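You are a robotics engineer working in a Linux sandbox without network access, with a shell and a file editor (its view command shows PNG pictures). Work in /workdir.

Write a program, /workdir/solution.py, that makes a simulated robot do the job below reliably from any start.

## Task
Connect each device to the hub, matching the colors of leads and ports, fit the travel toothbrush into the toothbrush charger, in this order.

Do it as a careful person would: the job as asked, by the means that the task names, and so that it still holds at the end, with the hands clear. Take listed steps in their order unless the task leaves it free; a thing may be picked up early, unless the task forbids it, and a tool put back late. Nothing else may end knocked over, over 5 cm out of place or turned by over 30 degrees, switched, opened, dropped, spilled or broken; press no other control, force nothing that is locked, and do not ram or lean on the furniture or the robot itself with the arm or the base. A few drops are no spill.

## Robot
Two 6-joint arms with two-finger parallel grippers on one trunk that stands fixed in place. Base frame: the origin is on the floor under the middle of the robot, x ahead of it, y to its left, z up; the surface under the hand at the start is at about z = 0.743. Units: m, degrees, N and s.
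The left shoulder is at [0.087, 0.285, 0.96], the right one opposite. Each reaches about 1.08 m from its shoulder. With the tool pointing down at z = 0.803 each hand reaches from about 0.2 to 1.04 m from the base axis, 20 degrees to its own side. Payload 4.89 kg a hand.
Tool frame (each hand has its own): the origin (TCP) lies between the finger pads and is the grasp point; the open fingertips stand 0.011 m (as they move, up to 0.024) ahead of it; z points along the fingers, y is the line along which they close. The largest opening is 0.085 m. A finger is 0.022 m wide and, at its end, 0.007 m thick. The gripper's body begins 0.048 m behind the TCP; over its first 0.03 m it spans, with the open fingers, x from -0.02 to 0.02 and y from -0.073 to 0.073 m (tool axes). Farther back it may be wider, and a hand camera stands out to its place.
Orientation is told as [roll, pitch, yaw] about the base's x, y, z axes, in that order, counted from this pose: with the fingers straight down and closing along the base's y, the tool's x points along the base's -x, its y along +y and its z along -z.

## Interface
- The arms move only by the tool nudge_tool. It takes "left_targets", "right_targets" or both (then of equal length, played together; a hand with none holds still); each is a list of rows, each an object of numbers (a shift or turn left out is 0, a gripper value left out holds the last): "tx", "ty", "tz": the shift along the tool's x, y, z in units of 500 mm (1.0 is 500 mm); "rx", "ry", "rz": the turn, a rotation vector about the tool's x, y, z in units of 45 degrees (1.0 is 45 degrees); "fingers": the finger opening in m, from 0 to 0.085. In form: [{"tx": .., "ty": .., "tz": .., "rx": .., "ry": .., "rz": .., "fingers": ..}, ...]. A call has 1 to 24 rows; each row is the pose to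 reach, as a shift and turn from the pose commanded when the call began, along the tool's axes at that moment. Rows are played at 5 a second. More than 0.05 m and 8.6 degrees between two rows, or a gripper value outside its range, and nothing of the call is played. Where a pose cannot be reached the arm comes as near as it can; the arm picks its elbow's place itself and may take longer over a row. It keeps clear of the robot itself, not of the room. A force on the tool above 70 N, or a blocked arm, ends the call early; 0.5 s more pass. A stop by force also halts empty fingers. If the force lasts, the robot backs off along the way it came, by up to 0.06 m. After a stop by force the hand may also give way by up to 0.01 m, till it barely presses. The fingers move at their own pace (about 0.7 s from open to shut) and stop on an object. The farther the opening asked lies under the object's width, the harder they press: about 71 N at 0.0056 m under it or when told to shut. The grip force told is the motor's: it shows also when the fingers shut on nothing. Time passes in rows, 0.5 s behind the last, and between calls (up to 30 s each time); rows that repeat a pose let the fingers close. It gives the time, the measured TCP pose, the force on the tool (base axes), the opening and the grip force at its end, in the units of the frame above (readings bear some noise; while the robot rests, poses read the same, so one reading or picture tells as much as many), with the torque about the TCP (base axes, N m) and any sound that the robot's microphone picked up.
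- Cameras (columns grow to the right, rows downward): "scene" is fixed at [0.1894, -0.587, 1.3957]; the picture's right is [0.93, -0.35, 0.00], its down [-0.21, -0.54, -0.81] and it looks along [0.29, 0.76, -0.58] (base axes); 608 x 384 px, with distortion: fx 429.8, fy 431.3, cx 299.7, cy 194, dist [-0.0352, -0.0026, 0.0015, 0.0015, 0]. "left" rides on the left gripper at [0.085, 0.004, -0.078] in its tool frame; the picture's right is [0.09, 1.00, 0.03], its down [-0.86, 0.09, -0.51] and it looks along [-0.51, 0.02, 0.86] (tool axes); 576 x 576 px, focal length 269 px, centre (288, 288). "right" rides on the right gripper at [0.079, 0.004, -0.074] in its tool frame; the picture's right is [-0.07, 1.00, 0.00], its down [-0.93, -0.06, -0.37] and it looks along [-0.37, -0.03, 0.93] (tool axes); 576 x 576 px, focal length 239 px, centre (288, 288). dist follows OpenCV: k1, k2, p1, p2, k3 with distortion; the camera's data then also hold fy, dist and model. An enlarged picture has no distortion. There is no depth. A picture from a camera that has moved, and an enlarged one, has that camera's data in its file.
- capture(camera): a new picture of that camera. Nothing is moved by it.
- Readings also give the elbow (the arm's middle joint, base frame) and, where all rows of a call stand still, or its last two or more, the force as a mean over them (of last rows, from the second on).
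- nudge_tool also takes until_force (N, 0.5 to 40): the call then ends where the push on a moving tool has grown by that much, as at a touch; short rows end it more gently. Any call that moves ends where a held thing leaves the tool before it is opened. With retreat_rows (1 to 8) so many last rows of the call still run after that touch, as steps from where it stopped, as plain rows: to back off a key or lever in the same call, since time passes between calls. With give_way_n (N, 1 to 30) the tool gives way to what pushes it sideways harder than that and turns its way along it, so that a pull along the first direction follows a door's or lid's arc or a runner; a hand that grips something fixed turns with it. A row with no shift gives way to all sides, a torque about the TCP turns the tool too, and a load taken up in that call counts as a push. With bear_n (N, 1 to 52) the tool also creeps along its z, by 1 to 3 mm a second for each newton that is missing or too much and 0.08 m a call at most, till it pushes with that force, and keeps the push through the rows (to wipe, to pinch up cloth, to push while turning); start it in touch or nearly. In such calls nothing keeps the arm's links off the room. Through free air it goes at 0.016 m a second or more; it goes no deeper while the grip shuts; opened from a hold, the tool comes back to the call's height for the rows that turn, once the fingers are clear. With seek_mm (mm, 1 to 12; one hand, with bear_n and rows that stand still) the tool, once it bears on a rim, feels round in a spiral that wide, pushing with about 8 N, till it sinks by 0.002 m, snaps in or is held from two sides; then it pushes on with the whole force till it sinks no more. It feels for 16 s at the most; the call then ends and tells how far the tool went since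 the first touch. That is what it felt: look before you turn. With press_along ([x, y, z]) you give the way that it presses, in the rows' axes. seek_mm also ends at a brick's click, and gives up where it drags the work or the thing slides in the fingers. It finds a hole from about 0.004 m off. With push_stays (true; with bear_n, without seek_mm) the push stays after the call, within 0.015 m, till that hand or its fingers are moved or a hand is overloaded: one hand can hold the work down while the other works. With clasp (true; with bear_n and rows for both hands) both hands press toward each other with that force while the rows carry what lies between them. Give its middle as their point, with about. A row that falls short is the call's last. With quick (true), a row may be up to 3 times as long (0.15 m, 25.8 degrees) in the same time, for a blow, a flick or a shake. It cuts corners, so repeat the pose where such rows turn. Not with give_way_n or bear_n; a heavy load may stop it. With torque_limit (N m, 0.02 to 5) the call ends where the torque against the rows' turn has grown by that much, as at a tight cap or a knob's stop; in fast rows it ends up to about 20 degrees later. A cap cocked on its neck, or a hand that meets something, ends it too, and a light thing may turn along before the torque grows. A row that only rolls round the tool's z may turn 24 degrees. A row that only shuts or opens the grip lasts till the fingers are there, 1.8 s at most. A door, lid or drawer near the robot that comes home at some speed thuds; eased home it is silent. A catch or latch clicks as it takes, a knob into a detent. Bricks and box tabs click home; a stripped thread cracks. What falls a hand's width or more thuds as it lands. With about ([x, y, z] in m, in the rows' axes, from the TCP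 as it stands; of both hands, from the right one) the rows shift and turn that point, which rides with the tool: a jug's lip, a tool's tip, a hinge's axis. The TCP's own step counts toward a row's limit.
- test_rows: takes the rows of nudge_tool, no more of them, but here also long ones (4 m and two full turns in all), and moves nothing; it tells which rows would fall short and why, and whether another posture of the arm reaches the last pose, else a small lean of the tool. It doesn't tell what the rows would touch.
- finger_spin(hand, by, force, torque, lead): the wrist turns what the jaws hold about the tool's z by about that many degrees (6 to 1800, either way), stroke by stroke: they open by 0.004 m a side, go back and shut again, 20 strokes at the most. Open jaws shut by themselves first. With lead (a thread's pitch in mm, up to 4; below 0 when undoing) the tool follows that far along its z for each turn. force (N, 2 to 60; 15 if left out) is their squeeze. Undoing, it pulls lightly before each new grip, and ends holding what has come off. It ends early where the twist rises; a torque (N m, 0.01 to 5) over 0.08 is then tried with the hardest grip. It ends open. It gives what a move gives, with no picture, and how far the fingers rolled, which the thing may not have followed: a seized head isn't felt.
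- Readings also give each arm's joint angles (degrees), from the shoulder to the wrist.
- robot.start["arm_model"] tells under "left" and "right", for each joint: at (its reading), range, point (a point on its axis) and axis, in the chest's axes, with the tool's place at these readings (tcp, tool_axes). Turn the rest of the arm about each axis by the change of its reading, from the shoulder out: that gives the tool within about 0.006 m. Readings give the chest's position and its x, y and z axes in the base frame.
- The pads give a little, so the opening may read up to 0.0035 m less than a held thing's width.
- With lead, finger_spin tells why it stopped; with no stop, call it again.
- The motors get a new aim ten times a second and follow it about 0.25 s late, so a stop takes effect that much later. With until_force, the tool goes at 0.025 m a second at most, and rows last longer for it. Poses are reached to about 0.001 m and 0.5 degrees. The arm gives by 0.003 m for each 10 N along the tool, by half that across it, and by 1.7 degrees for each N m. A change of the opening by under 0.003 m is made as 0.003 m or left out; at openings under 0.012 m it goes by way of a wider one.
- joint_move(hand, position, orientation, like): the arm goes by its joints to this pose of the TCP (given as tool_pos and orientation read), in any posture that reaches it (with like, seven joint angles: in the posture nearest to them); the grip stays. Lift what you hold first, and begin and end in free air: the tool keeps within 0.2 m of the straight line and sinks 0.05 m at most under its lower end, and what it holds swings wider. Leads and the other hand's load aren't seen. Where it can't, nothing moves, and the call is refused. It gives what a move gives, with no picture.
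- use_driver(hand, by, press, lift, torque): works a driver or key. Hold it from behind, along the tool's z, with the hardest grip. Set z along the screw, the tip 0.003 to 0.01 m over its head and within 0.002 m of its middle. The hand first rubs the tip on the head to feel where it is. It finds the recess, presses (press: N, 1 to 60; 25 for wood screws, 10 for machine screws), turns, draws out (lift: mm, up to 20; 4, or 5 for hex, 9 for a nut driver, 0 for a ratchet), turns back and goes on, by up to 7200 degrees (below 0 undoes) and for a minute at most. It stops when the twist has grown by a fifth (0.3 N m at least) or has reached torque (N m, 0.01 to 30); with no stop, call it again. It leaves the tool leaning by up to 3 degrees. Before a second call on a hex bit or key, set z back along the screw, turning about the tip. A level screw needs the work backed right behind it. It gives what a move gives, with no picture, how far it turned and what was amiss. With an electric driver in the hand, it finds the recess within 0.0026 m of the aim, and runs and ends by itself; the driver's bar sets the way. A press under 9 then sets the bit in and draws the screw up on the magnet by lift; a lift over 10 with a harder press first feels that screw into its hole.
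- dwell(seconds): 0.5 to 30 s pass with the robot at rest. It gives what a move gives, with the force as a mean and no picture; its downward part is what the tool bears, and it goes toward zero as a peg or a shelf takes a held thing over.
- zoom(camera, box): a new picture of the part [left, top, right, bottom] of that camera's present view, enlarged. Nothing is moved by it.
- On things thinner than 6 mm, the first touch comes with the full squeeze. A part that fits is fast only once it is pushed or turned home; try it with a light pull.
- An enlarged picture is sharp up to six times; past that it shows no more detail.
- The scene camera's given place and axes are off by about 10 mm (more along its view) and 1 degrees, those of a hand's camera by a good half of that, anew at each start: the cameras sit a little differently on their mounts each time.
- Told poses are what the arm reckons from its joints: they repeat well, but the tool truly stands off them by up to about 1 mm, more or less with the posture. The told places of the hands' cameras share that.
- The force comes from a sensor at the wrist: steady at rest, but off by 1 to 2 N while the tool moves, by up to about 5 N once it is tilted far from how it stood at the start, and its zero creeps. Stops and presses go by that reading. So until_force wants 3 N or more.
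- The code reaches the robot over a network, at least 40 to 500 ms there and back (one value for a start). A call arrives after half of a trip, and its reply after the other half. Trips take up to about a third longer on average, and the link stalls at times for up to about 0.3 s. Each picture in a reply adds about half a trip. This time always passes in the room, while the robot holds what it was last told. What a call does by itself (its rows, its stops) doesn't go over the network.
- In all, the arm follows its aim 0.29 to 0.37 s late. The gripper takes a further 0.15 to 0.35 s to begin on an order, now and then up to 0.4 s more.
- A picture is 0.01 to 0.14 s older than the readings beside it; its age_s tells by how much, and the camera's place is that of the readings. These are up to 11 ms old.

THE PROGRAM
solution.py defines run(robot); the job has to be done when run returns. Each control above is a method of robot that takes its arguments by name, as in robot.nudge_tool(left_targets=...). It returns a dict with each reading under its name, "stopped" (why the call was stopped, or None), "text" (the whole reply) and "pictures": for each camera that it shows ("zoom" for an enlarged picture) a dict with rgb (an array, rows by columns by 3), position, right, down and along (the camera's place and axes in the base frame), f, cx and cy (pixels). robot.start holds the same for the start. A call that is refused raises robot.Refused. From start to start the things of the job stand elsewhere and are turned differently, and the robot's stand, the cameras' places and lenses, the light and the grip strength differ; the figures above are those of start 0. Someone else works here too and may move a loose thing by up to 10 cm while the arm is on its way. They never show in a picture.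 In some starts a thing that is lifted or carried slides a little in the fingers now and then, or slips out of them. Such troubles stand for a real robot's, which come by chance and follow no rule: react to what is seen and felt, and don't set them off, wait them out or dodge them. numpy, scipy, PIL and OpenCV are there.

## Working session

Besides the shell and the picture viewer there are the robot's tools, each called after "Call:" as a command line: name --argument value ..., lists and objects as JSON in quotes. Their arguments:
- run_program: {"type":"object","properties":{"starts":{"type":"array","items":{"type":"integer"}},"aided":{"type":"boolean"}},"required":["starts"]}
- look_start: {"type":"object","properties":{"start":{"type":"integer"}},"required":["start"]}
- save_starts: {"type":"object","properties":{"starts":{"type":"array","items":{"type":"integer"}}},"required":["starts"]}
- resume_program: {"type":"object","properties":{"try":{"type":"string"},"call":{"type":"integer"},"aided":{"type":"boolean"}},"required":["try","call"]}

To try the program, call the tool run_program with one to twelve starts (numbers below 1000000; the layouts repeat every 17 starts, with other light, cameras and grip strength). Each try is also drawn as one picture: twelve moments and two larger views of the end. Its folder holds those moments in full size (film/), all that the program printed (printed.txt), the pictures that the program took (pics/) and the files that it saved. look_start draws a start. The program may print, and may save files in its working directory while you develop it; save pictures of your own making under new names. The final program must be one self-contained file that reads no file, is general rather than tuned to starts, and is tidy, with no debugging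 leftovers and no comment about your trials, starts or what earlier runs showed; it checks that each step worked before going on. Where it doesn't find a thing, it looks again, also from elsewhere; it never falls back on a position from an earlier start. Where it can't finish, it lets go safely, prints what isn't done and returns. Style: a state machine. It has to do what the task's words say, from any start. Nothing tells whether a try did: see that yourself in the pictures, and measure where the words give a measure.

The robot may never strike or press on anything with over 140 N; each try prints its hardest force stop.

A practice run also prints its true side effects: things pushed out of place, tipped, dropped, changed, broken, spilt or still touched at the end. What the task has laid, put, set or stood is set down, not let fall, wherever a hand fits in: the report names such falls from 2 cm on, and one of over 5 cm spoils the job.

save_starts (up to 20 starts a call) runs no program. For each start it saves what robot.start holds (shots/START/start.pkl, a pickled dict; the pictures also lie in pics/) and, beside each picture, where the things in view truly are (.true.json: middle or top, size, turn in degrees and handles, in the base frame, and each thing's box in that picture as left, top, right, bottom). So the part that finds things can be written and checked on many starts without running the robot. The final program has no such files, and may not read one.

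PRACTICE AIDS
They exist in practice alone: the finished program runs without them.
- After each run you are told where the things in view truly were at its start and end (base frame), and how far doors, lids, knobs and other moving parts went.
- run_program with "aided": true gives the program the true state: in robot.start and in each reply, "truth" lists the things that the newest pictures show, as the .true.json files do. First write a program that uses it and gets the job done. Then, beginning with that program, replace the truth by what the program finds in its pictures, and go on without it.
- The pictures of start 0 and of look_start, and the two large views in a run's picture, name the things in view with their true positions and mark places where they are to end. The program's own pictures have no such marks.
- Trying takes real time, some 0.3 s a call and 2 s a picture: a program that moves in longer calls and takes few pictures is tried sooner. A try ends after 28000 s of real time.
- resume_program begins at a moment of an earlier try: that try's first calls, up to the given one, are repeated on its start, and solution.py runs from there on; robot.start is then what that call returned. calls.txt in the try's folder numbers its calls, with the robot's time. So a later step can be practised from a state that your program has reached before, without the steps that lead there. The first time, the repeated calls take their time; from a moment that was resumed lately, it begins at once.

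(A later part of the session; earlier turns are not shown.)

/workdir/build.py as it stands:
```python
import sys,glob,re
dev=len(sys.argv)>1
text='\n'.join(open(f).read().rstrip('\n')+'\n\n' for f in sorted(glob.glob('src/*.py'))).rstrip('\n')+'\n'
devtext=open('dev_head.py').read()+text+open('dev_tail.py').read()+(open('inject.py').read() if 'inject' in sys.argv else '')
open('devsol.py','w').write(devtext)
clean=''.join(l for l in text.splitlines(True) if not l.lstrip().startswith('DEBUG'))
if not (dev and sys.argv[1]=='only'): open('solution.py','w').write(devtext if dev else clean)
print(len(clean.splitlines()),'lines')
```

```bash
cd /workdir && cat src/8_handle.py
```

```text
# ---------------------------------------------------------------------------- choosing grips

# Ways to take a thing, each with what speaks against it.
PLUG_GRIPS = {
    "lean": {25: 0, 15: 1, 35: 1.5, 5: 2, -5: 3, 45: 4, -20: 5},
    "place along it": {0: 0, -0.003: 0.5, 0.002: 1, -0.006: 2.5, 0.01: 3, -0.014: 3, -0.03: 4},
    "fingertips over its underside": {0.0015: 0, 0.0045: 2},
    "play at each side": {0.006: 0, 0.003: 1},
    "turn of the hand": {0: 0, 180: 2},
    "run-up that pushes cords aside": {0: 0, -0.018: 1.5, -0.034: 2, 0.02: 2, 0.036: 2.5},
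}
BRUSH_GRIPS = {
    "lean": {52: 0, 42: 1, 62: 1, 75: 2.3, 90: 3, 110: 3, 128: 3},
    "place along it": {0: 0, 0.014: 0.8, -0.025: 0.8, -0.055: 1.5, 0.056: 2},
    "fingertips past its axis": {0.013: 0, 0.009: 0.4, 0.0055: 0.8, 0.002: 2},
    "play at each side": {0.014: 0, 0.005: 1},
    "turn of the hand": {0: 0, 180: 0},
}
DETOUR_COST = 6
# A twisted cord may hold its plug askew; the closing fingers square up a small roll.
MOST_GRIP_ROLL, SQUARED_ROLL = 24, 8


@dataclass
class Grip:
    """How a hand takes a body; a direct grip also serves to put the body where it belongs.

    relation is the hand's pose in the body's frame. The open hand comes down off that pose by
    run_up, and leaves by the same way.
    """
    hand: Hand
    body: Body
    relation: np.ndarray
    width: float
    opening: float
    direct: bool
    cost: float
    run_up: np.ndarray = 0.0

    @property
    def pose(self):
        return self.body.pose @ self.relation

    @property
    def fits(self):
        return -0.004 < self.hand.opening - self.width < 0.002

    @property
    def held(self):
        return replace(self.body, pose=self.hand.pose @ inverse(self.relation))

    def likeness(self, other):
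        """From 0 for a grip by the other hand to 1 for the very same grip."""
        apart = length(place(self.relation) - place(other.relation))
        apart += 0.3 * np.abs(self.run_up - other.run_up).max()
        return (self.hand is other.hand) * (0.3 + 0.7 * np.exp(-(apart / 0.005) ** 2))


def combinations(ways):
    """Rows of one choice for each of the ways, with their summed cost last."""
    rows = np.array(list(itertools.product(*(choices.items() for choices in ways.values()))))
    return np.c_[rows[..., 0], rows[..., 1].sum(1)]


def crowding(depths):
    """A measure of how much clutter lies at these depths inside a space, or just outside it."""
    return np.sqrt(np.clip((depths + 0.0015) / 0.003, 0, 1).sum())


def finger_crowding(pose, opening, clutter):
    """How much clutter the fingers would meet as they come down and close."""
    x, y, z = to_local(pose, clutter).T
    above_tips = z + finger_reach(0)
    outside = opening / 2 + PAD_THICKNESS * np.where(above_tips < 0.006, 1, 2)
    return crowding(np.min([PAD_HALF_WIDTH - np.abs(x), outside - np.abs(y), above_tips], 0))


def plug_crowding(pose, width, clutter):
    """How much clutter a plug would catch as it is lifted."""
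    x, y, z = to_local(pose, clutter).T
    ends = [PLUG_LENGTH / 2 + PLUG_NOSE - x, PLUG_LENGTH / 2 + x]
    return crowding(np.min([*ends, width / 2 - np.abs(y), z], 0))


def plug_grips(pilot, hand, key, plug, clutter):
    """The grips on a plug, or on the cord behind it, that are in reach and clear."""
    scene = pilot.scene
    lean, along, lift, play, turn, run_up, costs = combinations(PLUG_GRIPS).T
    yaw, tilt, roll = angles(plug.pose)
    askew = wrap(4 * roll) / 4
    on_edge = round(wrap(2 * roll) / 180) if key[1] == FLAT else 0
    roll = np.clip(askew, -MOST_GRIP_ROLL, MOST_GRIP_ROLL) * (abs(askew) > SQUARED_ROLL)
    squared = abs(askew - roll) <= SQUARED_ROLL
    width, height = np.roll([PLUG_WIDTH[key[1]], PLUG_HEIGHT], on_edge) * plug.scale
    width += 0 if squared else 0.0032
    body = replace(plug, pose=frame(place(plug.pose), yaw, tilt, 90 * on_edge + roll))
    spots, lean = to_world(body.pose, np.outer(along, X)), lean + np.clip(tilt, -20, 0)
    dip = (width / 2 + play + PAD_THICKNESS) * abs(np.sin(np.radians(roll)))
    tips = (np.maximum(-height / 2, scene.table + dip - spots[:, 2]) + lift
            + PAD_HALF_WIDTH * np.abs(np.sin(np.radians(lean))))
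    poses = (frame(spots, yaw, roll=roll) @ frame(np.outer(tips, Z), turn, lean)
             @ frame(Z * finger_reach(0)))
    run_ups = np.outer(run_up, direction(yaw))
    landings, relations = shifted(poses, run_ups), inverse(body.pose) @ poses
    at_port = scene.seated_plug(key).pose @ relations
    direct = (pilot.clearance(hand, at_port, width) > 0.001) & (along > -0.01)
    direct &= squared and not on_edge
    useful = direct & (run_up == 0) if scene.in_port(key, plug) else True
    widths = np.where(along > -PLUG_TAIL, width, CORD_WIDTH)
    level, grips = frame(place(body.pose), yaw), []
    for side_play in np.unique(play[useful]):
        opening, group = width + 2 * side_play, np.flatnonzero(useful & (play == side_play))
        gaps = [pilot.clearance(hand, ends[group], opening) for ends in (poses, landings)]
        for i in group[np.min(gaps, 0) > 0.0015]:
            cost = (costs[i] + DETOUR_COST * (not direct[i]) + 1e3 * max(tips[i] - 0.003, 0)
                    + 1.4 * finger_crowding(landings[i], opening, clutter)
                    + 0.25 * finger_crowding(poses[i], opening, clutter)
                    + 0.5 * plug_crowding(shifted(level, run_ups[i]), width, clutter))
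            grips.append(Grip(hand, body, relations[i], widths[i], opening, direct[i], cost,
                              run_ups[i]))
    return grips


def cord_grips(pilot, hand, piece):
    """The grips from straight above on a piece of cord."""
    scene, yaw = pilot.scene, angles(piece.pose)[0]
    height = max(piece.pose[2, 3] - 0.008, scene.table + 0.001) + finger_reach(0)
    poses = frame((*place(piece.pose)[:2], height), [yaw, yaw + 180])
    return [Grip(hand, piece, inverse(piece.pose) @ pose, CORD_WIDTH, 0.018, False,
                 abs(wrap(angles(pose)[0] - scene.facing)) / 45) for pose in poses]


def brush_relation(lean=52, along=0.0, depth=0.013, turn=0):
    """A hand's pose on the toothbrush, with its fingertips so far past the toothbrush's axis."""
    return frame(Z * along, lean=lean) @ frame(Z * (finger_reach(0) - depth), turn)


def can_stand(relation):
    """Whether the hand stays off the table when the toothbrush that it holds stands on it."""
    return relation[2, 0] > 0 and relation[2, 2] > 0.2 and relation[2, 3] > -0.01


def cup_poses(pilot, hand, relation):
    """Poses of the toothbrush in its cup that a hand can bring it to, the best first."""
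    scene, yaws = pilot.scene, np.arange(-75, 76, 15)
    poses = frame(scene.cup(CUP_FLOOR) + Z * BAND_HEIGHT * scene.brush.scale, scene.facing + yaws)
    gaps = np.min([pilot.clearance(hand, shifted(poses, Z * lift) @ relation, 0.06, scene.room())
                   for lift in (0, 0.05)], 0)
    return [poses[i] for i in np.argsort(np.abs(yaws) - 3e3 * np.minimum(gaps, 0.025))
            if gaps[i] > 0.004]


def brush_grips(pilot, hand):
    """The grips on the toothbrush that are in reach and clear; the best slant toward its foot."""
    scene, brush = pilot.scene, pilot.scene.brush
    boxes, cords = scene.room() + scene.plug_solids(scene.plugs), scene.cord_points()
    table = [Box(scene.row, (-2, -2, -1), (2, 2, 0))]
    if upright(brush):
        spins, middle = np.arange(-135, 136, 15), frame(place(brush.pose), scene.facing)
    else:
        axis, spins = brush.pose[:3, 2], np.arange(-45, 46, 15)
        middle = frame(place(brush.pose), bearing(axis), -tilt_of(brush.pose))
    spun, grips = middle @ frame(yaw=spins), []
    for lean, along, depth, play, turn, dislike in combinations(BRUSH_GRIPS):
        on_handle = along < BRUSH_HANDLE - BAND_HEIGHT
        width = 2 * (BRUSH_RADIUS if on_handle else NECK_RADIUS) * brush.scale
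        relation, opening = brush_relation(lean, along * brush.scale, depth, turn), width + 2 * play
        poses = spun @ relation
        free = np.min([pilot.clearance(hand, poses, span, table) for span in (width, opening)], 0)
        if free.max() < 0.0025:
            continue
        gaps = pilot.clearance(hand, poses, opening, boxes)
        direct = on_handle and can_stand(relation) and bool(cup_poses(pilot, hand, relation))
        for i in np.flatnonzero((free > 0.0025) & (gaps > 0.002)):
            cost = (dislike + 2.2 * abs(spins[i]) / spins[-1] + DETOUR_COST * (not direct)
                    + 300 * max(0.015 - gaps[i], 0) + 2 * finger_crowding(poses[i], opening, cords))
            body = replace(brush, pose=spun[i])
            grips.append(Grip(hand, body, relation, width, opening, direct, cost))
    return grips


def ranked(grips_by_hand, failed):
    """Grips by rising cost; the first hand's are preferred and those like failed ones shunned."""
    grips = [replace(grip, cost=grip.cost + 2 * rank + 4 * sum(map(grip.likeness, failed)))
             for rank, grips in enumerate(grips_by_hand) for grip in grips]
    return sorted(grips, key=lambda grip: grip.cost)


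def first_clear(pilot, grips, approach):
    """The first of the grips that has a clear way down to it, and that way."""
    blocked = []
    for grip in grips:
        if len(blocked) < 40 and all(grip.likeness(other) < 0.9 or grip.opening < other.opening
                                     or grip.body is not other.body for other in blocked):
            route, gap = pilot.way_up(grip.hand, shifted(grip.pose, grip.run_up), grip.opening,
                                      approach)
            if gap > 0.001:
                DEBUG('grip', grip.hand.side, grip.relation, 'open', grip.opening, 'run', np.sum(grip.run_up * grip.body.pose[:3, 0]), 'direct', grip.direct, 'cost', grip.cost, 'gap', gap)
                return grip, route[::-1]
            blocked.append(grip)
    raise Setback("there is no room for a grip")


# --------------------------------------------------------------------------------- handling

TUG_LIMIT = 5.0
TOUCH_FORCE = 8.0
PULLING_FORCE = 40.0
PLUG_FORCES = (20.0, 26.0, 34.0, 43.0, 52.0, 52.0)
BRUSH_FORCES = [(8.0, 14.0), (20.0, 30.0)]
YIELD_PER_NEWTON = 0.00017
# Yaw, lean and roll for each row of a rocking press.
ROCKING = 1.5 * np.repeat([(1, 0, 1), (0, 1, 0), (-1, 0, -1), (0, -1, 0), (0, 0, 0)], 2, axis=0)
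# A flat plug that stood on its edge tips onto its face when let go at this roll.
TIPPING_ROLL = 38
PLUG_DETOURS = {
    "higher": (0, 0.05, 0.17),
    "farther from the row": (0, 0.04, -0.035, 0.1),
    "to the left at first": (0, 0.015, -0.015, 0.03, -0.03, 0.06, -0.06),
}
BRUSH_LIFT = 0.05
BRUSH_LANE = -0.06


def take(pilot, grip, route):
    """Come down to a body and take it, if it is still there on arrival."""
    hand = grip.hand
    pilot.fly(hand, route[0], grip.opening)
    hand.go(route[1:-1], SLOW, until_force=TOUCH_FORCE)
    view = hand.zoom(place(grip.body.pose), 0.04)
    seen = fit(grip.body, [view], (0.002, 0.002, 0.001, 5, 2, 2, 0.005), screens=hand.pads())
    DEBUG('hover', inverse(grip.body.pose) @ seen.pose, seen.support)
    if seen.support < 0.3 or length(place(seen.pose) - place(grip.body.pose)) > 0.004:
        raise Setback("the thing has been moved")
    for pose in (route[-1], grip.pose)[not np.any(grip.run_up):]:
        hand.move([pose], 2 * CREEP, until_force=TUG_LIMIT)
        if length(place(hand.pose) - place(pose)) > 0.003:
            raise Setback("the fingers met something on their way")
    if not (hand.squeeze() and grip.fits):
        DEBUG('closed', hand.opening, 'for', grip.width, 'force', hand.force, inverse(grip.pose) @ hand.pose)
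        hand.grip(grip.opening)
        raise Setback("the fingers did not close on the thing alone")
    centred = place(inverse(grip.pose) @ hand.pose) * (1, 0, 1)
    return replace(grip, relation=grip.relation @ frame(centred))


def carry(grip, poses, step=SLOW, limit=TUG_LIMIT):
    """Move a held body through poses; stops where it snags or slips away."""
    arrived = grip.hand.move([pose @ grip.relation for pose in poses], step, until_force=limit)
    if not (arrived and grip.fits or grip.hand.squeeze()):
        raise Setback("the thing slipped out of the fingers")
    if not arrived or length(place(grip.held.pose) - place(poses[-1])) > 0.008:
        raise Setback("the thing was held up on its way")


def carry_by_clearest(pilot, grip, routes, boxes, load=(), limit=TUG_LIMIT):
    """Carry a body by that one of its routes which keeps best off the obstacles."""
    routes = [[pose @ grip.relation for pose in route] for route in routes]
    route, gap = pilot.clearest(grip.hand, routes, grip.hand.opening, boxes, load)
    DEBUG('carry route', [i for i, r in enumerate(routes) if r is route], 'gap', gap)
    at_start = pilot.clearance(grip.hand, route[0], grip.hand.opening, boxes, load)[0]
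    if gap < np.clip(at_start - 0.002, -0.06, -0.001):
        raise Setback("there is no clear way to carry the thing")
    carry(grip, [pose @ inverse(grip.relation) for pose in route[1:]], limit=limit)


def carry_plug(pilot, grip, key, goal, limit):
    """Carry a plug to a pose, in front of the row if there is room, and without tugging."""
    scene, first_steps = pilot.scene, [grip.held.pose]
    if length(place(grip.held.pose) - place(grip.body.pose)) < 0.003:
        first_steps.append(shifted(grip.held.pose, grip.run_up + 0.003 * Z))
    routes = [np.array([*first_steps, *carry_route(scene, first_steps[-1], goal, *detour)[1:]])
              for detour in itertools.product(*PLUG_DETOURS.values())]
    if partner_of(key) in scene.seated:
        anchor = place(scene.seated_plug(partner_of(key)).pose)
        spans = length(place(np.array(routes)) - anchor).max(1)
        routes = itertools.compress(routes, spans < max(CORD_LENGTHS[0], spans.min() + 0.06))
    carry_by_clearest(pilot, grip, routes, scene.obstacles(), limit=limit)


def hanging_over(poses, rest):
    """Where a cord is held before it is laid at a pose, so that its last stretch hangs free."""
    return poses @ frame((rest / 2, 0, min(rest + 0.06, 0.19)), lean=-25)


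def haul(pilot, grip, spot, rest, limit):
    """Lift a cord until its plug has come free, and trail it down to just over a spot."""
    start, ending = grip.held.pose, [hanging_over(spot, rest), shifted(spot, 0.02 * Z)]
    routes = [[start, shifted(start, lift * Z), *ending] for lift in (0.02, 0.12)]
    carry_by_clearest(pilot, grip, routes, pilot.scene.obstacles(), limit=limit)


def brush_routes(scene, start, end):
    """Ways for the toothbrush between two poses, the low and the plain ones first."""
    ahead, left = scene.row[:3, :2].T
    yaws = [bearing(pose[:3, 1]) - 90 for pose in (start, end)]
    leans = [-tilt_of(pose) for pose in (start, end)]
    lowest = max(end[2, 3], start[2, 3] + BRUSH_LIFT)

    def in_front(pose):
        return shifted(pose, ahead * min(BRUSH_LANE - to_local(scene.row, place(pose))[0], 0))

    for height in (lowest, lowest + 0.05, scene.table + 0.3):
        raised, above = at_height(start, height), at_height(end, height)
        tilted = frame(place(raised), yaws[0], leans[1])
        asides = [shifted(tilted, step * left) for step in (0, -0.07, 0.07)]
        ways = [[]] + [[aside, in_front(aside), in_front(above)] for aside in asides]
        for spot in np.linspace(place(raised), place(above), 3):
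            ways += [[frame(spot + depth * ahead, yaw, lean)] for depth, yaw, lean
                     in itertools.product((0, 0.1), yaws, np.unique(np.round(leans, -1)))]
        yield from ([start, raised, *way, above, end] for way in ways)


def carry_brush(pilot, grip, goal):
    """Carry the toothbrush to over a pose, with room under its foot for it to slide."""
    routes = brush_routes(pilot.scene, grip.held.pose, shifted(goal, Z * BRUSH_LIFT))
    ends = np.outer(np.array([0, BRUSH_LENGTH - 0.01]) - BAND_HEIGHT, Z) * grip.body.scale
    load = balls(*to_local(grip.relation, ends), 12, BRUSH_RADIUS)
    carry_by_clearest(pilot, grip, routes, pilot.scene.room(), load)


def regauge(grip, spread, slides):
    """The grip as the hand's camera now sees it, for the body may have slid in the fingers."""
    hand, expected = grip.hand, grip.held
    view = hand.zoom(place(expected.pose), 0.04 + max(slides) / 2)
    seen = best_supported([
        fit(replace(expected, pose=shifted(expected.pose, -Z * slide)), [view], spread,
            (0.008, 0.005, 0.003, 0.0015, 0.001), hand.pads()) for slide in slides])
    DEBUG('regauge', inverse(expected.pose) @ seen.pose, seen.support)
    return replace(grip, relation=inverse(seen.pose) @ hand.pose) if seen.support > 0.3 else grip


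def regauge_plug(grip):
    return regauge(grip, (0.001, 0.0002, 0.0015, 3, 1.5, 0.4, 0.003), [0, 0.004])


def regauge_brush(grip):
    return regauge(grip, (0.001, 0.0003, 0.005, 0.3, 2, LEVEL, 0.003), [0, 0.016, 0.032, 0.048])


def cord_across_port(hand, home):
    """Whether the hand has brought another lead's cord in front of the port of this plug."""
    face = lattice(PLUG_LENGTH / 2, np.linspace(-0.006, 0.006, 13), np.linspace(-0.004, 0.01, 15))
    view = hand.zoom(place(home.pose), 0.04)
    DEBUG('across', [view.sample(view.mask[colour], home.point(face)).mean() for colour in COLOURS if colour != home.shape.colour])
    return any(view.sample(view.mask[colour], home.point(face)).mean() > 0.1
               for colour in COLOURS if colour != home.shape.colour)


def push_home(grip, home, tip, forces, most_at_mouth, seek=False):
    """Push a held body, tip first, into its seat; True once it has snapped in or is that deep.

    Between the presses the hand yields sideways, and it rocks a body that does not go on.
    If asked to seek, it first feels around for the mouth.
    """
    hand, goal, way = grip.hand, home @ grip.relation, unit(home[:3, :3] @ tip)
    pivot = inverse(grip.relation) @ frame(tip)
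    still, rocking = [np.eye(4)] * 7, pivot @ frame(0 * Z, *ROCKING.T) @ inverse(pivot)

    def press(force, shift, motions, **options):
        axes = hand.pose[:3, :3]
        hand.play(frame(shift @ axes) @ motions, bear_n=force,
                  press_along=(way @ axes * TOOL_AXES).tolist(), **options)
        DEBUG('   pushed', to_local(home, place(grip.held.pose)) * 1e3, hand.force)

    def short_by():
        return (place(goal) - place(hand.pose)) @ way

    unloaded, yielded, snaps = hand.force, np.zeros(3), hand.snaps_heard
    hand.move([shifted(goal, 0.003 * way)], 0.0013, until_force=TOUCH_FORCE)
    if seek and short_by() > 0.006:
        press(forces[0], 0 * Z, still, seek_mm=5)
    for force in forces:
        snapped, load = hand.snaps_heard > snaps, hand.force - unloaded
        shift = YIELD_PER_NEWTON * (load - way * (load @ way))
        yielded += shift
        press(force, shift, rocking if force > forces[0] and short_by() > 0.003 else still)
        if snapped or force >= most_at_mouth and short_by() > 0.006:
            break
    press(1.0, -yielded, still)
    return hand.snaps_heard > snaps or short_by() < 0.0025


def set_down(grip, lowest):
    """Lower a held body until it rests, to a height of its middle at the most."""
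    below = at_height(grip.held.pose, lowest)
    grip.hand.move([below @ grip.relation], CREEP / 2, until_force=3.5)


def let_go(pilot, grip, retreat):
    hand = grip.hand
    hand.grip(grip.opening)
    route, _ = pilot.way_up(hand, hand.pose, grip.opening, retreat)
    hand.go(route[1:], SLOW, until_force=TOUCH_FORCE)


def cheapest_spot(poses, costs, usable):
    if not np.any(usable):
        raise Setback("there is no free spot to put the thing")
    return poses[np.where(usable, costs, np.inf).argmin()]


def room_beside_leads(scene, points):
    """How far points lie from the nearest cord or plug, as seen from above."""
    taken = [scene.cord_points(), *(place(plug.pose) for plug in scene.plugs.values())]
    return cKDTree(np.vstack(taken)[:, :2]).query(points[:, :2])[0]


def free_plug_spot(pilot, grip, key, rest=0.0):
    """Where to lay a plug, or its cord when held so far behind it, on a bare part of the table."""
    scene, home = pilot.scene, pilot.scene.seated_plug(key).pose
    spots = lattice(np.arange(-0.22, -0.07, 0.02), np.arange(-0.44, 0.45, 0.02), PLUG_HEIGHT / 2)
    yaws = (-90, -45, 0, 45, 90) if rest else [0]
    plugs = scene.row @ np.concatenate([frame(spots.reshape(-1, 3), yaw) for yaw in yaws])
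    poses = plugs @ frame(-X * rest, roll=TIPPING_ROLL * round(angles(grip.body.pose)[2] / 90))
    highest = hanging_over(poses, rest) if rest else poses
    usual = frame(lean=25) @ frame(Z * finger_reach(0))
    onward = [pilot.clearance(hand, plugs @ usual, 0.03) > 0.01
              for hand in pilot.hands if pilot.clearance(hand, home @ usual, 0.03)[0] > 0.001]
    reached = [pilot.clearance(grip.hand, held @ grip.relation, grip.opening) > 0.01
               for held in (poses, highest)]
    on_table = to_local(scene.row, place(poses))[:, 0] > TABLE_FRONT + 0.06
    spots, partner = place(plugs), scene.plugs.get(partner_of(key), grip.body)
    costs = (length(place(poses) - place(grip.body.pose)) + 0.5 * length(spots - place(home))
             + 0.05 * length(poses[:, :3, 0] - grip.body.pose[:3, 0])
             + 8 * np.maximum(0.04 + 0.2 * rest - room_beside_leads(scene, spots), 0)
             + 3 * np.maximum(0.12 - length((spots - place(scene.brush.pose))[:, :2]), 0)
             + 8 * np.maximum(length(place(highest) - place(partner.pose)) + 0.5 * rest - 0.32, 0))
    return cheapest_spot(poses, costs, on_table & np.all(reached, 0) & np.any(onward, 0))


def free_brush_spot(pilot, grip):
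    """A pose off the leads, upright if that can be, from which the toothbrush can go on."""
    scene, poses = pilot.scene, []
    stances = [(BRUSH_RADIUS, -90, 0.1)] + [(BAND_HEIGHT, 0, 0.04)] * int(can_stand(grip.relation))
    for height, lean, room in stances:
        spots = lattice(np.arange(-0.2, 0.26, 0.03), np.arange(-0.51, 0.52, 0.03), 0)
        spots = to_world(scene.row, spots.reshape(-1, 3) + Z * height * grip.body.scale)
        free = np.min([brush_margin(scene, spots), room_beside_leads(scene, spots),
                       gap_to(scene.fixtures(), spots) - 0.04], 0) > room
        poses += [frame(spots, scene.facing + yaw, lean)[free] for yaw in (0, -40, 40)]
    poses, usual = np.concatenate(poses), brush_relation()
    onward = [pilot.clearance(hand, poses @ usual, 0.06, scene.room()) > 0.02
              for hand in pilot.hands if cup_poses(pilot, hand, usual)]
    reached = pilot.clearance(grip.hand, poses @ grip.relation, 0.06, scene.room()) > 0.02
    costs = length(place(poses) - place(grip.held.pose)) + 0.5 * (1 - poses[:, 2, 2])
    return cheapest_spot(poses, costs, reached & np.any(onward, 0))
```

```bash
cd /workdir && python3 build.py dev inject && cp devsol.py runs/devsol_027.py && cat src/7_plan.py
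```

```text
2344 lines
# ------------------------------------------------------------------------ planning the order

CORD_LINKS = 20
CORD_STIFFNESS = 0.15
STRAIN_RELIEF = 30.0
LIFTED_LINKS = 3
PLUG_DRAG = 6.0
CARRY_HEIGHT = 0.052
# A lead that is held at both ends may stand up in an arch.
HEIGHT_OVER_ARCHES = 0.095
CARRY_DEPTH = -0.075
STANDOFF = 0.015
TANGLE_RISK = 1.0


def carry_route(scene, start, goal, rise=0.0, back=0.0, aside=0.0):
    """Poses that lift a plug, draw it away from the row, carry it along and set it at a goal."""
    ahead, left = scene.row[:3, :2].T
    arched = any(partner_of(key) in scene.seated for key in scene.seated)
    height = scene.table + (HEIGHT_OVER_ARCHES if arched else CARRY_HEIGHT) + rise
    legs = []
    for end in (shifted(start, aside * left), goal):
        depth, (yaw, _, roll) = to_local(scene.row, place(end))[0], angles(end)
        raised = frame((*place(end)[:2], height), yaw, roll=roll)
        legs.append([raised, shifted(raised, ahead * (min(CARRY_DEPTH - depth, 0) - back))])
    lifted = at_height(legs[0][0], max(start[2, 3], scene.table + CARRY_HEIGHT))
    return np.array([start, lifted, *legs[0], *legs[1][::-1], goal])


def lead_chain(scene, colour):
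    """A lead as a chain of planar points, from its flat plug to its round one."""
    first, last = (place(scene.plugs[colour, kind].pose) for kind in KINDS)
    return planar([first, *resample(scene.cords[colour], CORD_LINKS - 1), last])


def drag_chain(chain, route, anchored):
    """Where a springy chain comes to lie on the table once its first link has followed a route."""
    links = np.abs(np.diff(chain))
    headings = np.unwrap(np.angle(np.diff(chain)))
    bending = np.diff(np.eye(len(links)), axis=0)
    bending[[0, -1]] *= np.sqrt(STRAIN_RELIEF)
    bending = CORD_STIFFNESS * bending.T @ bending
    friction = np.clip((np.arange(len(links)) - LIFTED_LINKS) / 3, 0.02, 1)
    friction[-2:] = 1e3 if anchored else PLUG_DRAG
    corners = np.array([(*place(pose)[:2], np.radians(angles(pose)[0])) for pose in route])
    metric = np.array([1, 1, 0.05])
    steps = 2 + int(length(np.diff(corners * metric, axis=0)).sum() / 0.008)
    first_heading = headings[0] - corners[0, 2]
    for x, y, yaw in resample(corners * metric, steps) / metric:
        headings[0] = first_heading + yaw
        for _ in range(6):
            spans = links * np.exp(1j * headings)
            slips = x + 1j * y + np.cumsum(spans) - chain[1:]
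            slope = np.tri(len(links)) * 1j * spans
            weighted = slope.conj().T * friction / (np.abs(slips) + 2e-4)
            gradient = (weighted @ slips).real + bending @ headings
            curvature = (weighted @ slope).real + bending
            headings[1:] -= np.clip(np.linalg.solve(curvature[1:, 1:], gradient[1:]), -0.3, 0.3)
        chain = x + 1j * y + np.r_[0, np.cumsum(links * np.exp(1j * headings))]
    return chain


class Planner:
    """Orders the loose plugs so that few get buried under cords and few cords get tangled.

    A history pairs each lead's colour with the kinds of its plugs that have been moved so far.
    """

    def __init__(self, scene):
        self.scene = scene
        self.chain_after = functools.cache(self.chain_after)
        self.route = functools.cache(self.route)
        self.risk = functools.cache(self.risk)
        self.outlook = functools.cache(self.outlook)

    def route(self, key, moved):
        """The way that a plug will take, once these plugs of its lead have been moved."""
        chain = self.chain_after(key[0], moved)
        middle, tail = chain[:2] if key[1] == FLAT else chain[:-3:-1]
        start = frame((middle.real, middle.imag, self.scene.table), np.angle(middle - tail, True))
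        return carry_route(self.scene, start, self.scene.seated_plug(key).pose)

    def chain_after(self, colour, moved):
        """The foreseen run of a lead after these of its plugs went in, in this order."""
        if not moved:
            return lead_chain(self.scene, colour)
        key, chain = (colour, moved[-1]), self.chain_after(colour, moved[:-1])
        way = 1 if key[1] == FLAT else -1
        anchored = len(moved) > 1 or partner_of(key) in self.scene.seated
        return drag_chain(chain[::way], self.route(key, moved[:-1]), anchored)[::way]

    def risk(self, key, history):
        """How awkward a plug will be to pick up."""
        dragged = dict(history)[key[0]]
        pose = self.route(key, dragged)[0]
        depth = to_local(self.scene.row, place(pose))[0]
        risk = 0.6 * expit((abs(wrap(angles(pose)[0] - self.scene.facing)) - 115) / 15)
        if dragged:
            before = to_local(self.scene.row, place(self.scene.plugs[key].pose))[0]
            off_edge = min(depth, before - 0.04) - TABLE_FRONT
            risk += expit((depth + 0.03) / 0.012) + 3 * expit((0.03 - off_edge) / 0.012)
        for colour, moved in history:
            chain = self.chain_after(colour, moved)
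            if colour == key[0]:
                chain = chain[4:] if key[1] == FLAT else chain[:-4]
            line = resample(np.c_[chain.real, chain.imag], 80)
            gap = length(line - place(pose)[:2]).min()
            if moved or dragged:
                risk += expit((0.025 - gap) / 0.012)
            else:
                risk += 0.4 * expit((0.024 - gap) / 0.004)
        return risk

    def move(self, key, history, overlaps):
        """How many tangles a plug's move makes, and the history and the overlaps after it.

        A cord gets wound round one that lies on it when its plug is carried back over that one.
        """
        own, moved = key[0], dict(history)
        path = planar(place(self.route(key, moved[own])))[::1 if key[1] == ROUND else -1]
        moved[own] += key[1:]
        tangles, later = 0, {overlap for overlap in overlaps if own not in overlap}
        for other in moved.keys() - {own}:
            chain = self.chain_after(other, moved[other])
            tangles += any((own, other, -sense) in overlaps for sense in crossings(path, chain)[1])
            for sense in crossings(self.chain_after(own, moved[own]), chain)[1]:
                beneath = own, other, sense
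                later.add(beneath if beneath in overlaps else (other, own, -sense))
        return tangles, tuple(moved.items()), frozenset(later)

    def outlook(self, history, overlaps):
        """The plugs that could go next, each with the least summed risk from there on."""
        risks = {}
        for (colour, moved), kind in itertools.product(history, KINDS):
            key = colour, kind
            if key in self.scene.loose and kind not in moved:
                tangles, *later = self.move(key, history, overlaps)
                risks[key] = (self.risk(key, history) + TANGLE_RISK * tangles
                              + min(self.outlook(*later).values(), default=0.0))
        return risks

    def ranking(self):
        """The loose plugs with their risks; then come those of untraced leads, then unseen ones."""
        history = tuple((colour, ()) for colour in self.scene.cords)
        risks = self.outlook(history, self.scene.overlaps)
        last = max(risks.values(), default=0.0) + 1
        return {key: risks.get(key, last + (key not in self.scene.plugs))
                for key in self.scene.loose}


def brush_margin(scene, points):
    """How far a toothbrush at these points would stand outside the room that the leads need."""
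    points = np.reshape(points, (-1, 3))[:, :2]
    margins = [np.ones(len(points))]
    for key in scene.loose:
        ends = np.array([place(plug.pose) for plug in (scene.seated_plug(key), scene.plugs.get(key))
                         if plug])
        margins.append(cKDTree(ends[:, :2]).query(points)[0] - 0.1)
        swept = np.vstack([ends, scene.cords.get(key[0], ends)])[:, :2]
        hull = cv2.convexHull(swept.astype(np.float32))
        margins.append([-cv2.pointPolygonTest(hull, tuple(point), True) - 0.04 for point in points])
    return np.min(margins, 0)
```

Call:
run_program --starts '[246,263,234,235,236,237]' --aided true

```text
start 246: the program ran to its end; ended at 1372 s after 464 calls; force stops 0; side effects: none; picture: runs/027_start246/film.png
truly, at the start (base frame, m): green lead middle [0.446, 0.148, 0.743]; green flat plug middle [0.571, 0.222, 0.746], turned -107.0 degrees; green round plug middle [0.547, 0.029, 0.746], turned -105.0 degrees; orange lead middle [0.316, -0.274, 0.736]; orange flat plug middle [0.354, -0.125, 0.746], turned -87.0 degrees; orange round plug middle [0.468, -0.415, 0.746], turned -120.0 degrees; blue lead middle [0.464, 0.037, 0.742]; blue flat plug middle [0.578, 0.124, 0.746], turned -106.0 degrees; blue round plug middle [0.562, -0.106, 0.746], turned -111.0 degrees; travel toothbrush middle [0.537, -0.35, 0.825], turned -104.0 degrees; toothbrush charger top [0.691, 0.102, 0.786], turned -95.0 degrees
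truly, at the end (base frame, m): green lead middle [0.525, 0.048, 0.761]; green flat plug middle [0.631, -0.067, 0.764], turned -96.0 degrees; green round plug middle [0.644, 0.107, 0.766], turned -95.0 degrees; orange lead middle [0.539, 0.11, 0.76]; orange flat plug middle [0.635, -0.022, 0.764], turned -95.0 degrees; orange round plug middle [0.655, 0.236, 0.765], turned -95.0 degrees; blue lead middle [0.509, -0.155, 0.75]; blue flat plug middle [0.627, -0.114, 0.764], turned -96.0 degrees; blue round plug middle [0.613, -0.252, 0.765], turned -95.0 degrees; travel toothbrush middle [0.692, 0.103, 0.871], turned -152.0 degrees; toothbrush charger top [0.691, 0.102, 0.786], turned -95.0 degrees
PARK_BRUSH: the thing was held up on its way
PICK_PLUG: the fingers did not close on the thing alone

start 263: the program ran to its end; ended at 1431 s after 539 calls; force stops 0; side effects: none; picture: runs/027_start263/film.png
truly, at the start (base frame, m): green lead middle [0.446, 0.148, 0.743]; green flat plug middle [0.571, 0.222, 0.746], turned -107.0 degrees; green round plug middle [0.547, 0.029, 0.746], turned -105.0 degrees; orange lead middle [0.317, -0.275, 0.736]; orange flat plug middle [0.354, -0.125, 0.746], turned -86.0 degrees; orange round plug middle [0.468, -0.416, 0.746], turned -120.0 degrees; blue lead middle [0.464, 0.037, 0.742]; blue flat plug middle [0.578, 0.124, 0.746], turned -106.0 degrees; blue round plug middle [0.562, -0.106, 0.746], turned -111.0 degrees; travel toothbrush middle [0.537, -0.35, 0.825], turned -104.0 degrees; toothbrush charger top [0.691, 0.102, 0.786], turned -95.0 degrees
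truly, at the end (base frame, m): green lead middle [0.541, -0.009, 0.762]; green flat plug middle [0.631, -0.068, 0.764], turned -96.0 degrees; green round plug middle [0.644, 0.106, 0.765], turned -94.0 degrees; orange lead middle [0.538, 0.119, 0.756]; orange flat plug middle [0.635, -0.022, 0.764], turned -96.0 degrees; orange round plug middle [0.655, 0.236, 0.765], turned -95.0 degrees; blue lead middle [0.509, -0.16, 0.749]; blue flat plug middle [0.627, -0.114, 0.764], turned -95.0 degrees; blue round plug middle [0.613, -0.252, 0.765], turned -95.0 degrees; travel toothbrush middle [0.692, 0.103, 0.871], turned -106.0 degrees; toothbrush charger top [0.691, 0.102, 0.786], turned -95.0 degrees
SEAT_BRUSH: the toothbrush did not go into its charger
SEAT_BRUSH: the toothbrush did not go into its charger

start 234: the program ran to its end; ended at 858 s after 332 calls; force stops 0; side effects: none; picture: runs/027_start234/film.png
truly, at the start (base frame, m): green lead middle [0.571, 0.291, 0.753]; green flat plug middle [0.712, 0.36, 0.756], turned -116.0 degrees; green round plug middle [0.628, 0.124, 0.757], turned -122.0 degrees; orange lead middle [0.529, -0.047, 0.752]; orange flat plug middle [0.653, 0.035, 0.756], turned -140.0 degrees; orange round plug middle [0.597, -0.207, 0.757], turned -107.0 degrees; blue lead middle [0.556, 0.104, 0.753]; blue flat plug middle [0.708, 0.149, 0.756], turned -116.0 degrees; blue round plug middle [0.627, -0.022, 0.757], turned -116.0 degrees; travel toothbrush middle [0.883, -0.256, 0.843], turned -68.0 degrees; toothbrush charger top [0.785, 0.217, 0.801], turned -86.0 degrees
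truly, at the end (base frame, m): green lead middle [0.643, 0.133, 0.761]; green flat plug middle [0.746, 0.039, 0.776], turned -86.0 degrees; green round plug middle [0.732, 0.214, 0.777], turned -86.0 degrees; orange lead middle [0.659, 0.167, 0.768]; orange flat plug middle [0.743, 0.09, 0.776], turned -86.0 degrees; orange round plug middle [0.723, 0.343, 0.777], turned -86.0 degrees; blue lead middle [0.648, -0.041, 0.764]; blue flat plug middle [0.75, -0.011, 0.776], turned -87.0 degrees; blue round plug middle [0.757, -0.145, 0.777], turned -86.0 degrees; travel toothbrush middle [0.786, 0.217, 0.894], turned -98.0 degrees; toothbrush charger top [0.785, 0.217, 0.801], turned -86.0 degrees

start 235: the program ran to its end; ended at 1195 s after 432 calls; force stops 0; side effects: none; picture: runs/027_start235/film.png
truly, at the start (base frame, m): green lead middle [0.268, 0.275, 0.744]; green flat plug middle [0.31, 0.419, 0.748], turned -56.0 degrees; green round plug middle [0.417, 0.262, 0.748], turned -56.0 degrees; orange lead middle [0.369, -0.234, 0.744]; orange flat plug middle [0.447, -0.087, 0.748], turned -34.0 degrees; orange round plug middle [0.498, -0.287, 0.748], turned -70.0 degrees; blue lead middle [0.397, 0.19, 0.745]; blue flat plug middle [0.53, 0.201, 0.748], turned -153.0 degrees; blue round plug middle [0.4, 0.009, 0.748], turned -147.0 degrees; travel toothbrush middle [0.46, -0.208, 0.824], turned -91.0 degrees; toothbrush charger top [0.572, 0.274, 0.787], turned -84.0 degrees
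truly, at the end (base frame, m): green lead middle [0.447, 0.143, 0.753]; green flat plug middle [0.542, 0.095, 0.767], turned -85.0 degrees; green round plug middle [0.526, 0.268, 0.766], turned -83.0 degrees; orange lead middle [0.432, 0.248, 0.772]; orange flat plug middle [0.537, 0.143, 0.767], turned -84.0 degrees; orange round plug middle [0.512, 0.398, 0.767], turned -83.0 degrees; blue lead middle [0.439, -0.034, 0.751]; blue flat plug middle [0.548, 0.046, 0.767], turned -85.0 degrees; blue round plug middle [0.565, -0.089, 0.766], turned -84.0 degrees; travel toothbrush middle [0.573, 0.274, 0.87], turned -47.0 degrees; toothbrush charger top [0.572, 0.274, 0.787], turned -84.0 degrees
HAUL_LEAD: no piece of the green cord lies free

start 236: the program ran to its end; ended at 1086 s after 412 calls; force stops 0; side effects: none; picture: runs/027_start236/film.png
truly, at the start (base frame, m): green lead middle [0.487, 0.166, 0.749]; green flat plug middle [0.579, 0.249, 0.753], turned -77.0 degrees; green round plug middle [0.633, 0.102, 0.753], turned -83.0 degrees; orange lead middle [0.327, -0.197, 0.744]; orange flat plug middle [0.425, -0.132, 0.753], turned -125.0 degrees; orange round plug middle [0.452, -0.312, 0.753], turned -109.0 degrees; blue lead middle [0.457, 0.01, 0.75]; blue flat plug middle [0.525, 0.16, 0.753], turned -30.0 degrees; blue round plug middle [0.584, -0.026, 0.753], turned -87.0 degrees; travel toothbrush middle [0.617, -0.283, 0.835], turned -67.0 degrees; toothbrush charger top [0.689, 0.182, 0.795], turned -91.0 degrees
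truly, at the end (base frame, m): green lead middle [0.541, 0.103, 0.758]; green flat plug middle [0.633, 0.008, 0.774], turned -93.0 degrees; green round plug middle [0.639, 0.183, 0.773], turned -90.0 degrees; orange lead middle [0.529, 0.193, 0.768]; orange flat plug middle [0.634, 0.06, 0.774], turned -92.0 degrees; orange round plug middle [0.642, 0.313, 0.773], turned -91.0 degrees; blue lead middle [0.516, -0.116, 0.757]; blue flat plug middle [0.632, -0.044, 0.774], turned -91.0 degrees; blue round plug middle [0.63, -0.177, 0.773], turned -92.0 degrees; travel toothbrush middle [0.689, 0.181, 0.883], turned -106.0 degrees; toothbrush charger top [0.689, 0.182, 0.795], turned -91.0 degrees
SEAT_BRUSH: the toothbrush did not go into its charger

start 237: the program ran to its end; ended at 924 s after 358 calls; force stops 0; side effects: none; picture: runs/027_start237/film.png
truly, at the start (base frame, m): green lead middle [0.344, 0.272, 0.733]; green flat plug middle [0.487, 0.329, 0.738], turned -97.0 degrees; green round plug middle [0.413, 0.133, 0.738], turned -126.0 degrees; orange lead middle [0.32, -0.319, 0.733]; orange flat plug middle [0.412, -0.281, 0.738], turned -136.0 degrees; orange round plug middle [0.444, -0.439, 0.738], turned -117.0 degrees; blue lead middle [0.299, -0.02, 0.733]; blue flat plug middle [0.414, 0.092, 0.738], turned -67.0 degrees; blue round plug middle [0.421, -0.083, 0.738], turned -87.0 degrees; travel toothbrush middle [0.589, -0.395, 0.821], turned -91.0 degrees; toothbrush charger top [0.555, 0.117, 0.78], turned -92.0 degrees
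truly, at the end (base frame, m): green lead middle [0.441, 0.082, 0.749]; green flat plug middle [0.498, -0.055, 0.758], turned -94.0 degrees; green round plug middle [0.505, 0.119, 0.758], turned -92.0 degrees; orange lead middle [0.415, 0.09, 0.743]; orange flat plug middle [0.5, -0.005, 0.758], turned 88.0 degrees; orange round plug middle [0.51, 0.249, 0.757], turned -92.0 degrees; blue lead middle [0.401, -0.126, 0.742]; blue flat plug middle [0.497, -0.106, 0.758], turned -93.0 degrees; blue round plug middle [0.492, -0.241, 0.757], turned -93.0 degrees; travel toothbrush middle [0.556, 0.117, 0.87], turned -91.0 degrees; toothbrush charger top [0.555, 0.117, 0.78], turned -92.0 degrees
```

```bash
cd /workdir && ./sb 027_start263 30 80 | cut -c1-200
```

```text
(no output)
```

```bash
cd /workdir && ./sb 027_start236 30 40 | cut -c1-200
```

```text
(no output)
```

```bash
cd /workdir && cat sb lg; ls runs/027_start263 runs/027_start236
```

```text
#!/bin/bash
# sb RUN [before] [max]: context of each setback
./lg $1 0 9999 'survey|miss|brush|== ' | grep -m${3:-20} -B${2:-6} SETBACK
#!/bin/bash
# lg RUN FROM TO [extra exclusion regex]
awk -v a=$2 -v b=$3 '{n=substr($1,2)+0; if(n>=a&&n<=b)print}' runs/$1/log.txt | grep -Ev "so far|cand|brush guess|shows|== (SURVEY|CHOOSE|RECOVER|CARRY_PLUG|PUSH_PLUG|FIND_BRUSH)|brush margin|ranks${4:+|$4}" | sed -E 's/the force on the tool changed.*/force/; s/ ylr//g; s/ [0-9]+s\]/]/; s/, /,/g; s/ tilt 90//' | cut -c1-200
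runs/027_start236:
calls.txt
film
film.png
log.txt
pics
printed.txt
rec.txt
solution.py

runs/027_start263:
calls.txt
film
film.png
log.txt
pics
printed.txt
rec.txt
solution.py
```

```bash
cd /workdir && grep -n "SEAT_BRUSH" runs/027_start263/log.txt | head; n=$(grep -n "== SEAT_BRUSH" runs/027_start263/log.txt | head -1 | cut -d: -f1); tail -n +$((n-6)) runs/027_start263/log.txt | grep -Ev "so far|cand|brush guess|shows|survey|port " | sed -E 's/the force on the tool changed.*/force/; s/ ylr//g; s/, /,/g' | cut -c1-180 | head -90
```

```text
331:[390 1017s] == SEAT_BRUSH 
344:[407 1081s] !! SETBACK SEAT_BRUSH the toothbrush did not go into its charger
374:[446 1194s] == SEAT_BRUSH 
387:[461 1234s] !! SETBACK SEAT_BRUSH the toothbrush did not go into its charger
417:[499 1343s] == SEAT_BRUSH 
[385 996s]    brush miss [-66.52,-500.4,-46.75]
[385 996s] == PICK_BRUSH 
[385 996s] grip right [-8.7,0.0,6.8] [0.0,52.0,0.0] open 0.0552 run 0 direct True cost 0 gap 0.01381
[388 1010s] hover [-1.1,-0.2,1.0] [0.0,-0.9,-0.0] 0.9475
[390 1017s] == SEAT_BRUSH 
[390 1017s] carry route (1) gap 0.01455
[394 1052s] regauge [-0.6,-0.4,0.8] [0.0,-0.1,0.1] 0.6325
[397 1064s]    >> stopped in row 11 (right hand): force
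[397 1064s]    lowered [0.2888,-0.1301,0.3904] [0.1,3.2,2.8]
[399 1068s]    pushed [-0.1144,0.0035,0.3904] [1.7,3.4,6.1]
[400 1070s]    pushed [-0.1118,0.1032,0.4041] [0.2,1.6,11.8]
[401 1072s]    pushed [-0.19,0.39,3.54] [0.0,3.1,0.6]
[402 1072s] regauge [-0.1,-0.1,0.1] [-0.0,0.1,0.0] 0.6221
[404 1077s]    pushed [-0.4961,-0.1484,0.4325] [-0.2,1.7,17.3]
[405 1079s]    pushed [-0.532,-0.1669,0.4135] [-0.2,1.6,28.9]
[406 1081s]    pushed [-0.08,0.06,3.05] [-0.1,3.0,0.3]
[407 1081s] regauge [0.1,-0.1,0.2] [0.0,-0.6,0.0] 0.602
[407 1081s] !! SETBACK SEAT_BRUSH the toothbrush did not go into its charger
[407 1081s] == RECOVER 
[408 1083s] == PARK_BRUSH 
[408 1083s] carry route (32) gap -0.02077
[411 1106s] regauge [0.2,-0.0,-0.2] [-0.0,-0.5,-0.2] 0.6338
[413 1114s]    >> stopped in row 12 (right hand): force
[415 1126s] == FIND_BRUSH 
[422 1142s]    brush <[583.1,147.9,807.4] [-4.9,0.1,0.1] sc 0.955 sup 0.83>
[422 1142s] brush ERR [0.1,-0.2,-1.8] 9 tilt 0
[422 1142s] == SURVEY 
[427 1149s] == CHOOSE 
[427 1149s] == CHECK_PORTS 
[440 1169s]    brush miss [-107.96,45.54,-47.41]
[440 1169s] == PICK_BRUSH 
[440 1169s] grip left [-8.7,0.0,6.8] [0.0,52.0,0.0] open 0.05552 run 0 direct True cost 0 gap 0.01387
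[444 1187s] hover [-0.9,-0.5,0.3] [0.0,-0.5,0.0] 0.9564
[446 1194s] == SEAT_BRUSH 
[446 1194s] carry route (0) gap 0.01455
[448 1205s] regauge [-0.6,-0.2,0.3] [0.0,0.3,-0.1] 0.5523
[451 1217s]    >> stopped in row 12 (left hand): force
[451 1217s]    lowered [0.0904,-0.0947,-0.8013] [-2.4,-0.7,3.2]
[453 1220s]    pushed [0.5726,-0.3263,-0.6548] [-1.8,-0.4,5.6]
[454 1223s]    pushed [0.1163,-0.3659,-0.802] [-2.1,0.1,11.4]
[455 1225s]    pushed [0.23,0.95,2.51] [-2.5,-0.6,0.9]
[456 1225s] regauge [-0.3,-0.5,0.1] [0.0,0.0,-0.1] 0.5961
[458 1229s]    pushed [-0.2518,-0.9393,-0.6682] [-2.8,0.9,18.7]
[459 1231s]    pushed [-0.1723,-1.0393,-0.7783] [-3.9,-1.1,27.7]
[460 1234s]    pushed [0.26,-0.41,2.58] [-2.4,-0.4,1.1]
[461 1234s] regauge [0.5,0.3,0.1] [0.0,-1.0,0.1] 0.6209
[461 1234s] !! SETBACK SEAT_BRUSH the toothbrush did not go into its charger
[461 1234s] == RECOVER 
[462 1235s] == PARK_BRUSH 
[462 1235s] carry route (32) gap -0.02136
[465 1258s] regauge [-0.1,0.1,-3.6] [-0.0,0.9,0.0] 0.6158
[467 1266s]    >> stopped in row 12 (left hand): force
[469 1278s] == FIND_BRUSH 
[475 1290s]    brush <[582.2,148.1,807.4] [-4.7,0.2,-0.1] sc 0.957 sup 0.82>
[475 1290s] brush ERR [0.2,0.1,-1.8] 10 tilt 0
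[475 1290s] == SURVEY 
[480 1298s] == CHOOSE 
[480 1298s] == CHECK_PORTS 
[493 1318s]    brush miss [-108.7,45.57,-47.47]
[493 1318s] == PICK_BRUSH 
[493 1318s] grip left [-8.7,0.0,20.2] [0.0,52.0,0.0] open 0.05555 run 0 direct True cost 2.002 gap 0.01386
[497 1336s] hover [-0.2,-0.2,0.2] [0.0,-0.7,0.0] 0.9489
[499 1343s] == SEAT_BRUSH 
[499 1343s] carry route (0) gap 0.01455
[501 1353s] regauge [-0.4,-0.2,0.4] [0.0,0.1,-0.0] 0.7368
[504 1365s]    >> stopped in row 12 (left hand): force
[504 1365s]    lowered [1.131,-0.5794,-0.4978] [-2.3,-0.6,2.7]
[506 1369s]    pushed [0.0561,-0.245,-0.3701] [-2.0,-0.7,5.8]
[507 1371s]    pushed [-0.1591,-0.4354,-0.4428] [-2.4,-0.4,13.9]
[508 1373s]    pushed [0.05,0.13,3.2] [-2.4,-0.5,0.7]
[509 1373s] regauge [-0.1,-0.0,-0.4] [0.0,-0.1,0.1] 0.7696
[511 1378s]    pushed [-0.788,-0.011,-0.8007] [-2.9,0.5,18.7]
[512 1380s]    pushed [-0.4449,-0.0934,-0.8441] [-2.2,0.7,27.0]
[513 1382s]    pushed [0.05,-0.01,2.13] [-2.8,-0.5,0.7]
[515 1391s] == FIND_BRUSH 
[521 1402s]    brush <[691.4,102.5,854.3] [-4.8,-0.0,0.1] sc 0.956 sup 0.83>
[521 1402s] brush ERR [-0.6,-0.5,-1.0] 11 tilt 0
[521 1402s] == SURVEY 
[526 1410s] == CHOOSE 
[526 1410s] == CHECK_PORTS 
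[539 1430s]    brush miss [0.2508,0.2534,-0.5836]
[539 1430s] == FINISH 
[539 1430s]    brush miss [0.2508,0.2534,-0.5836]
[539 1430s] cpu 114.2
```

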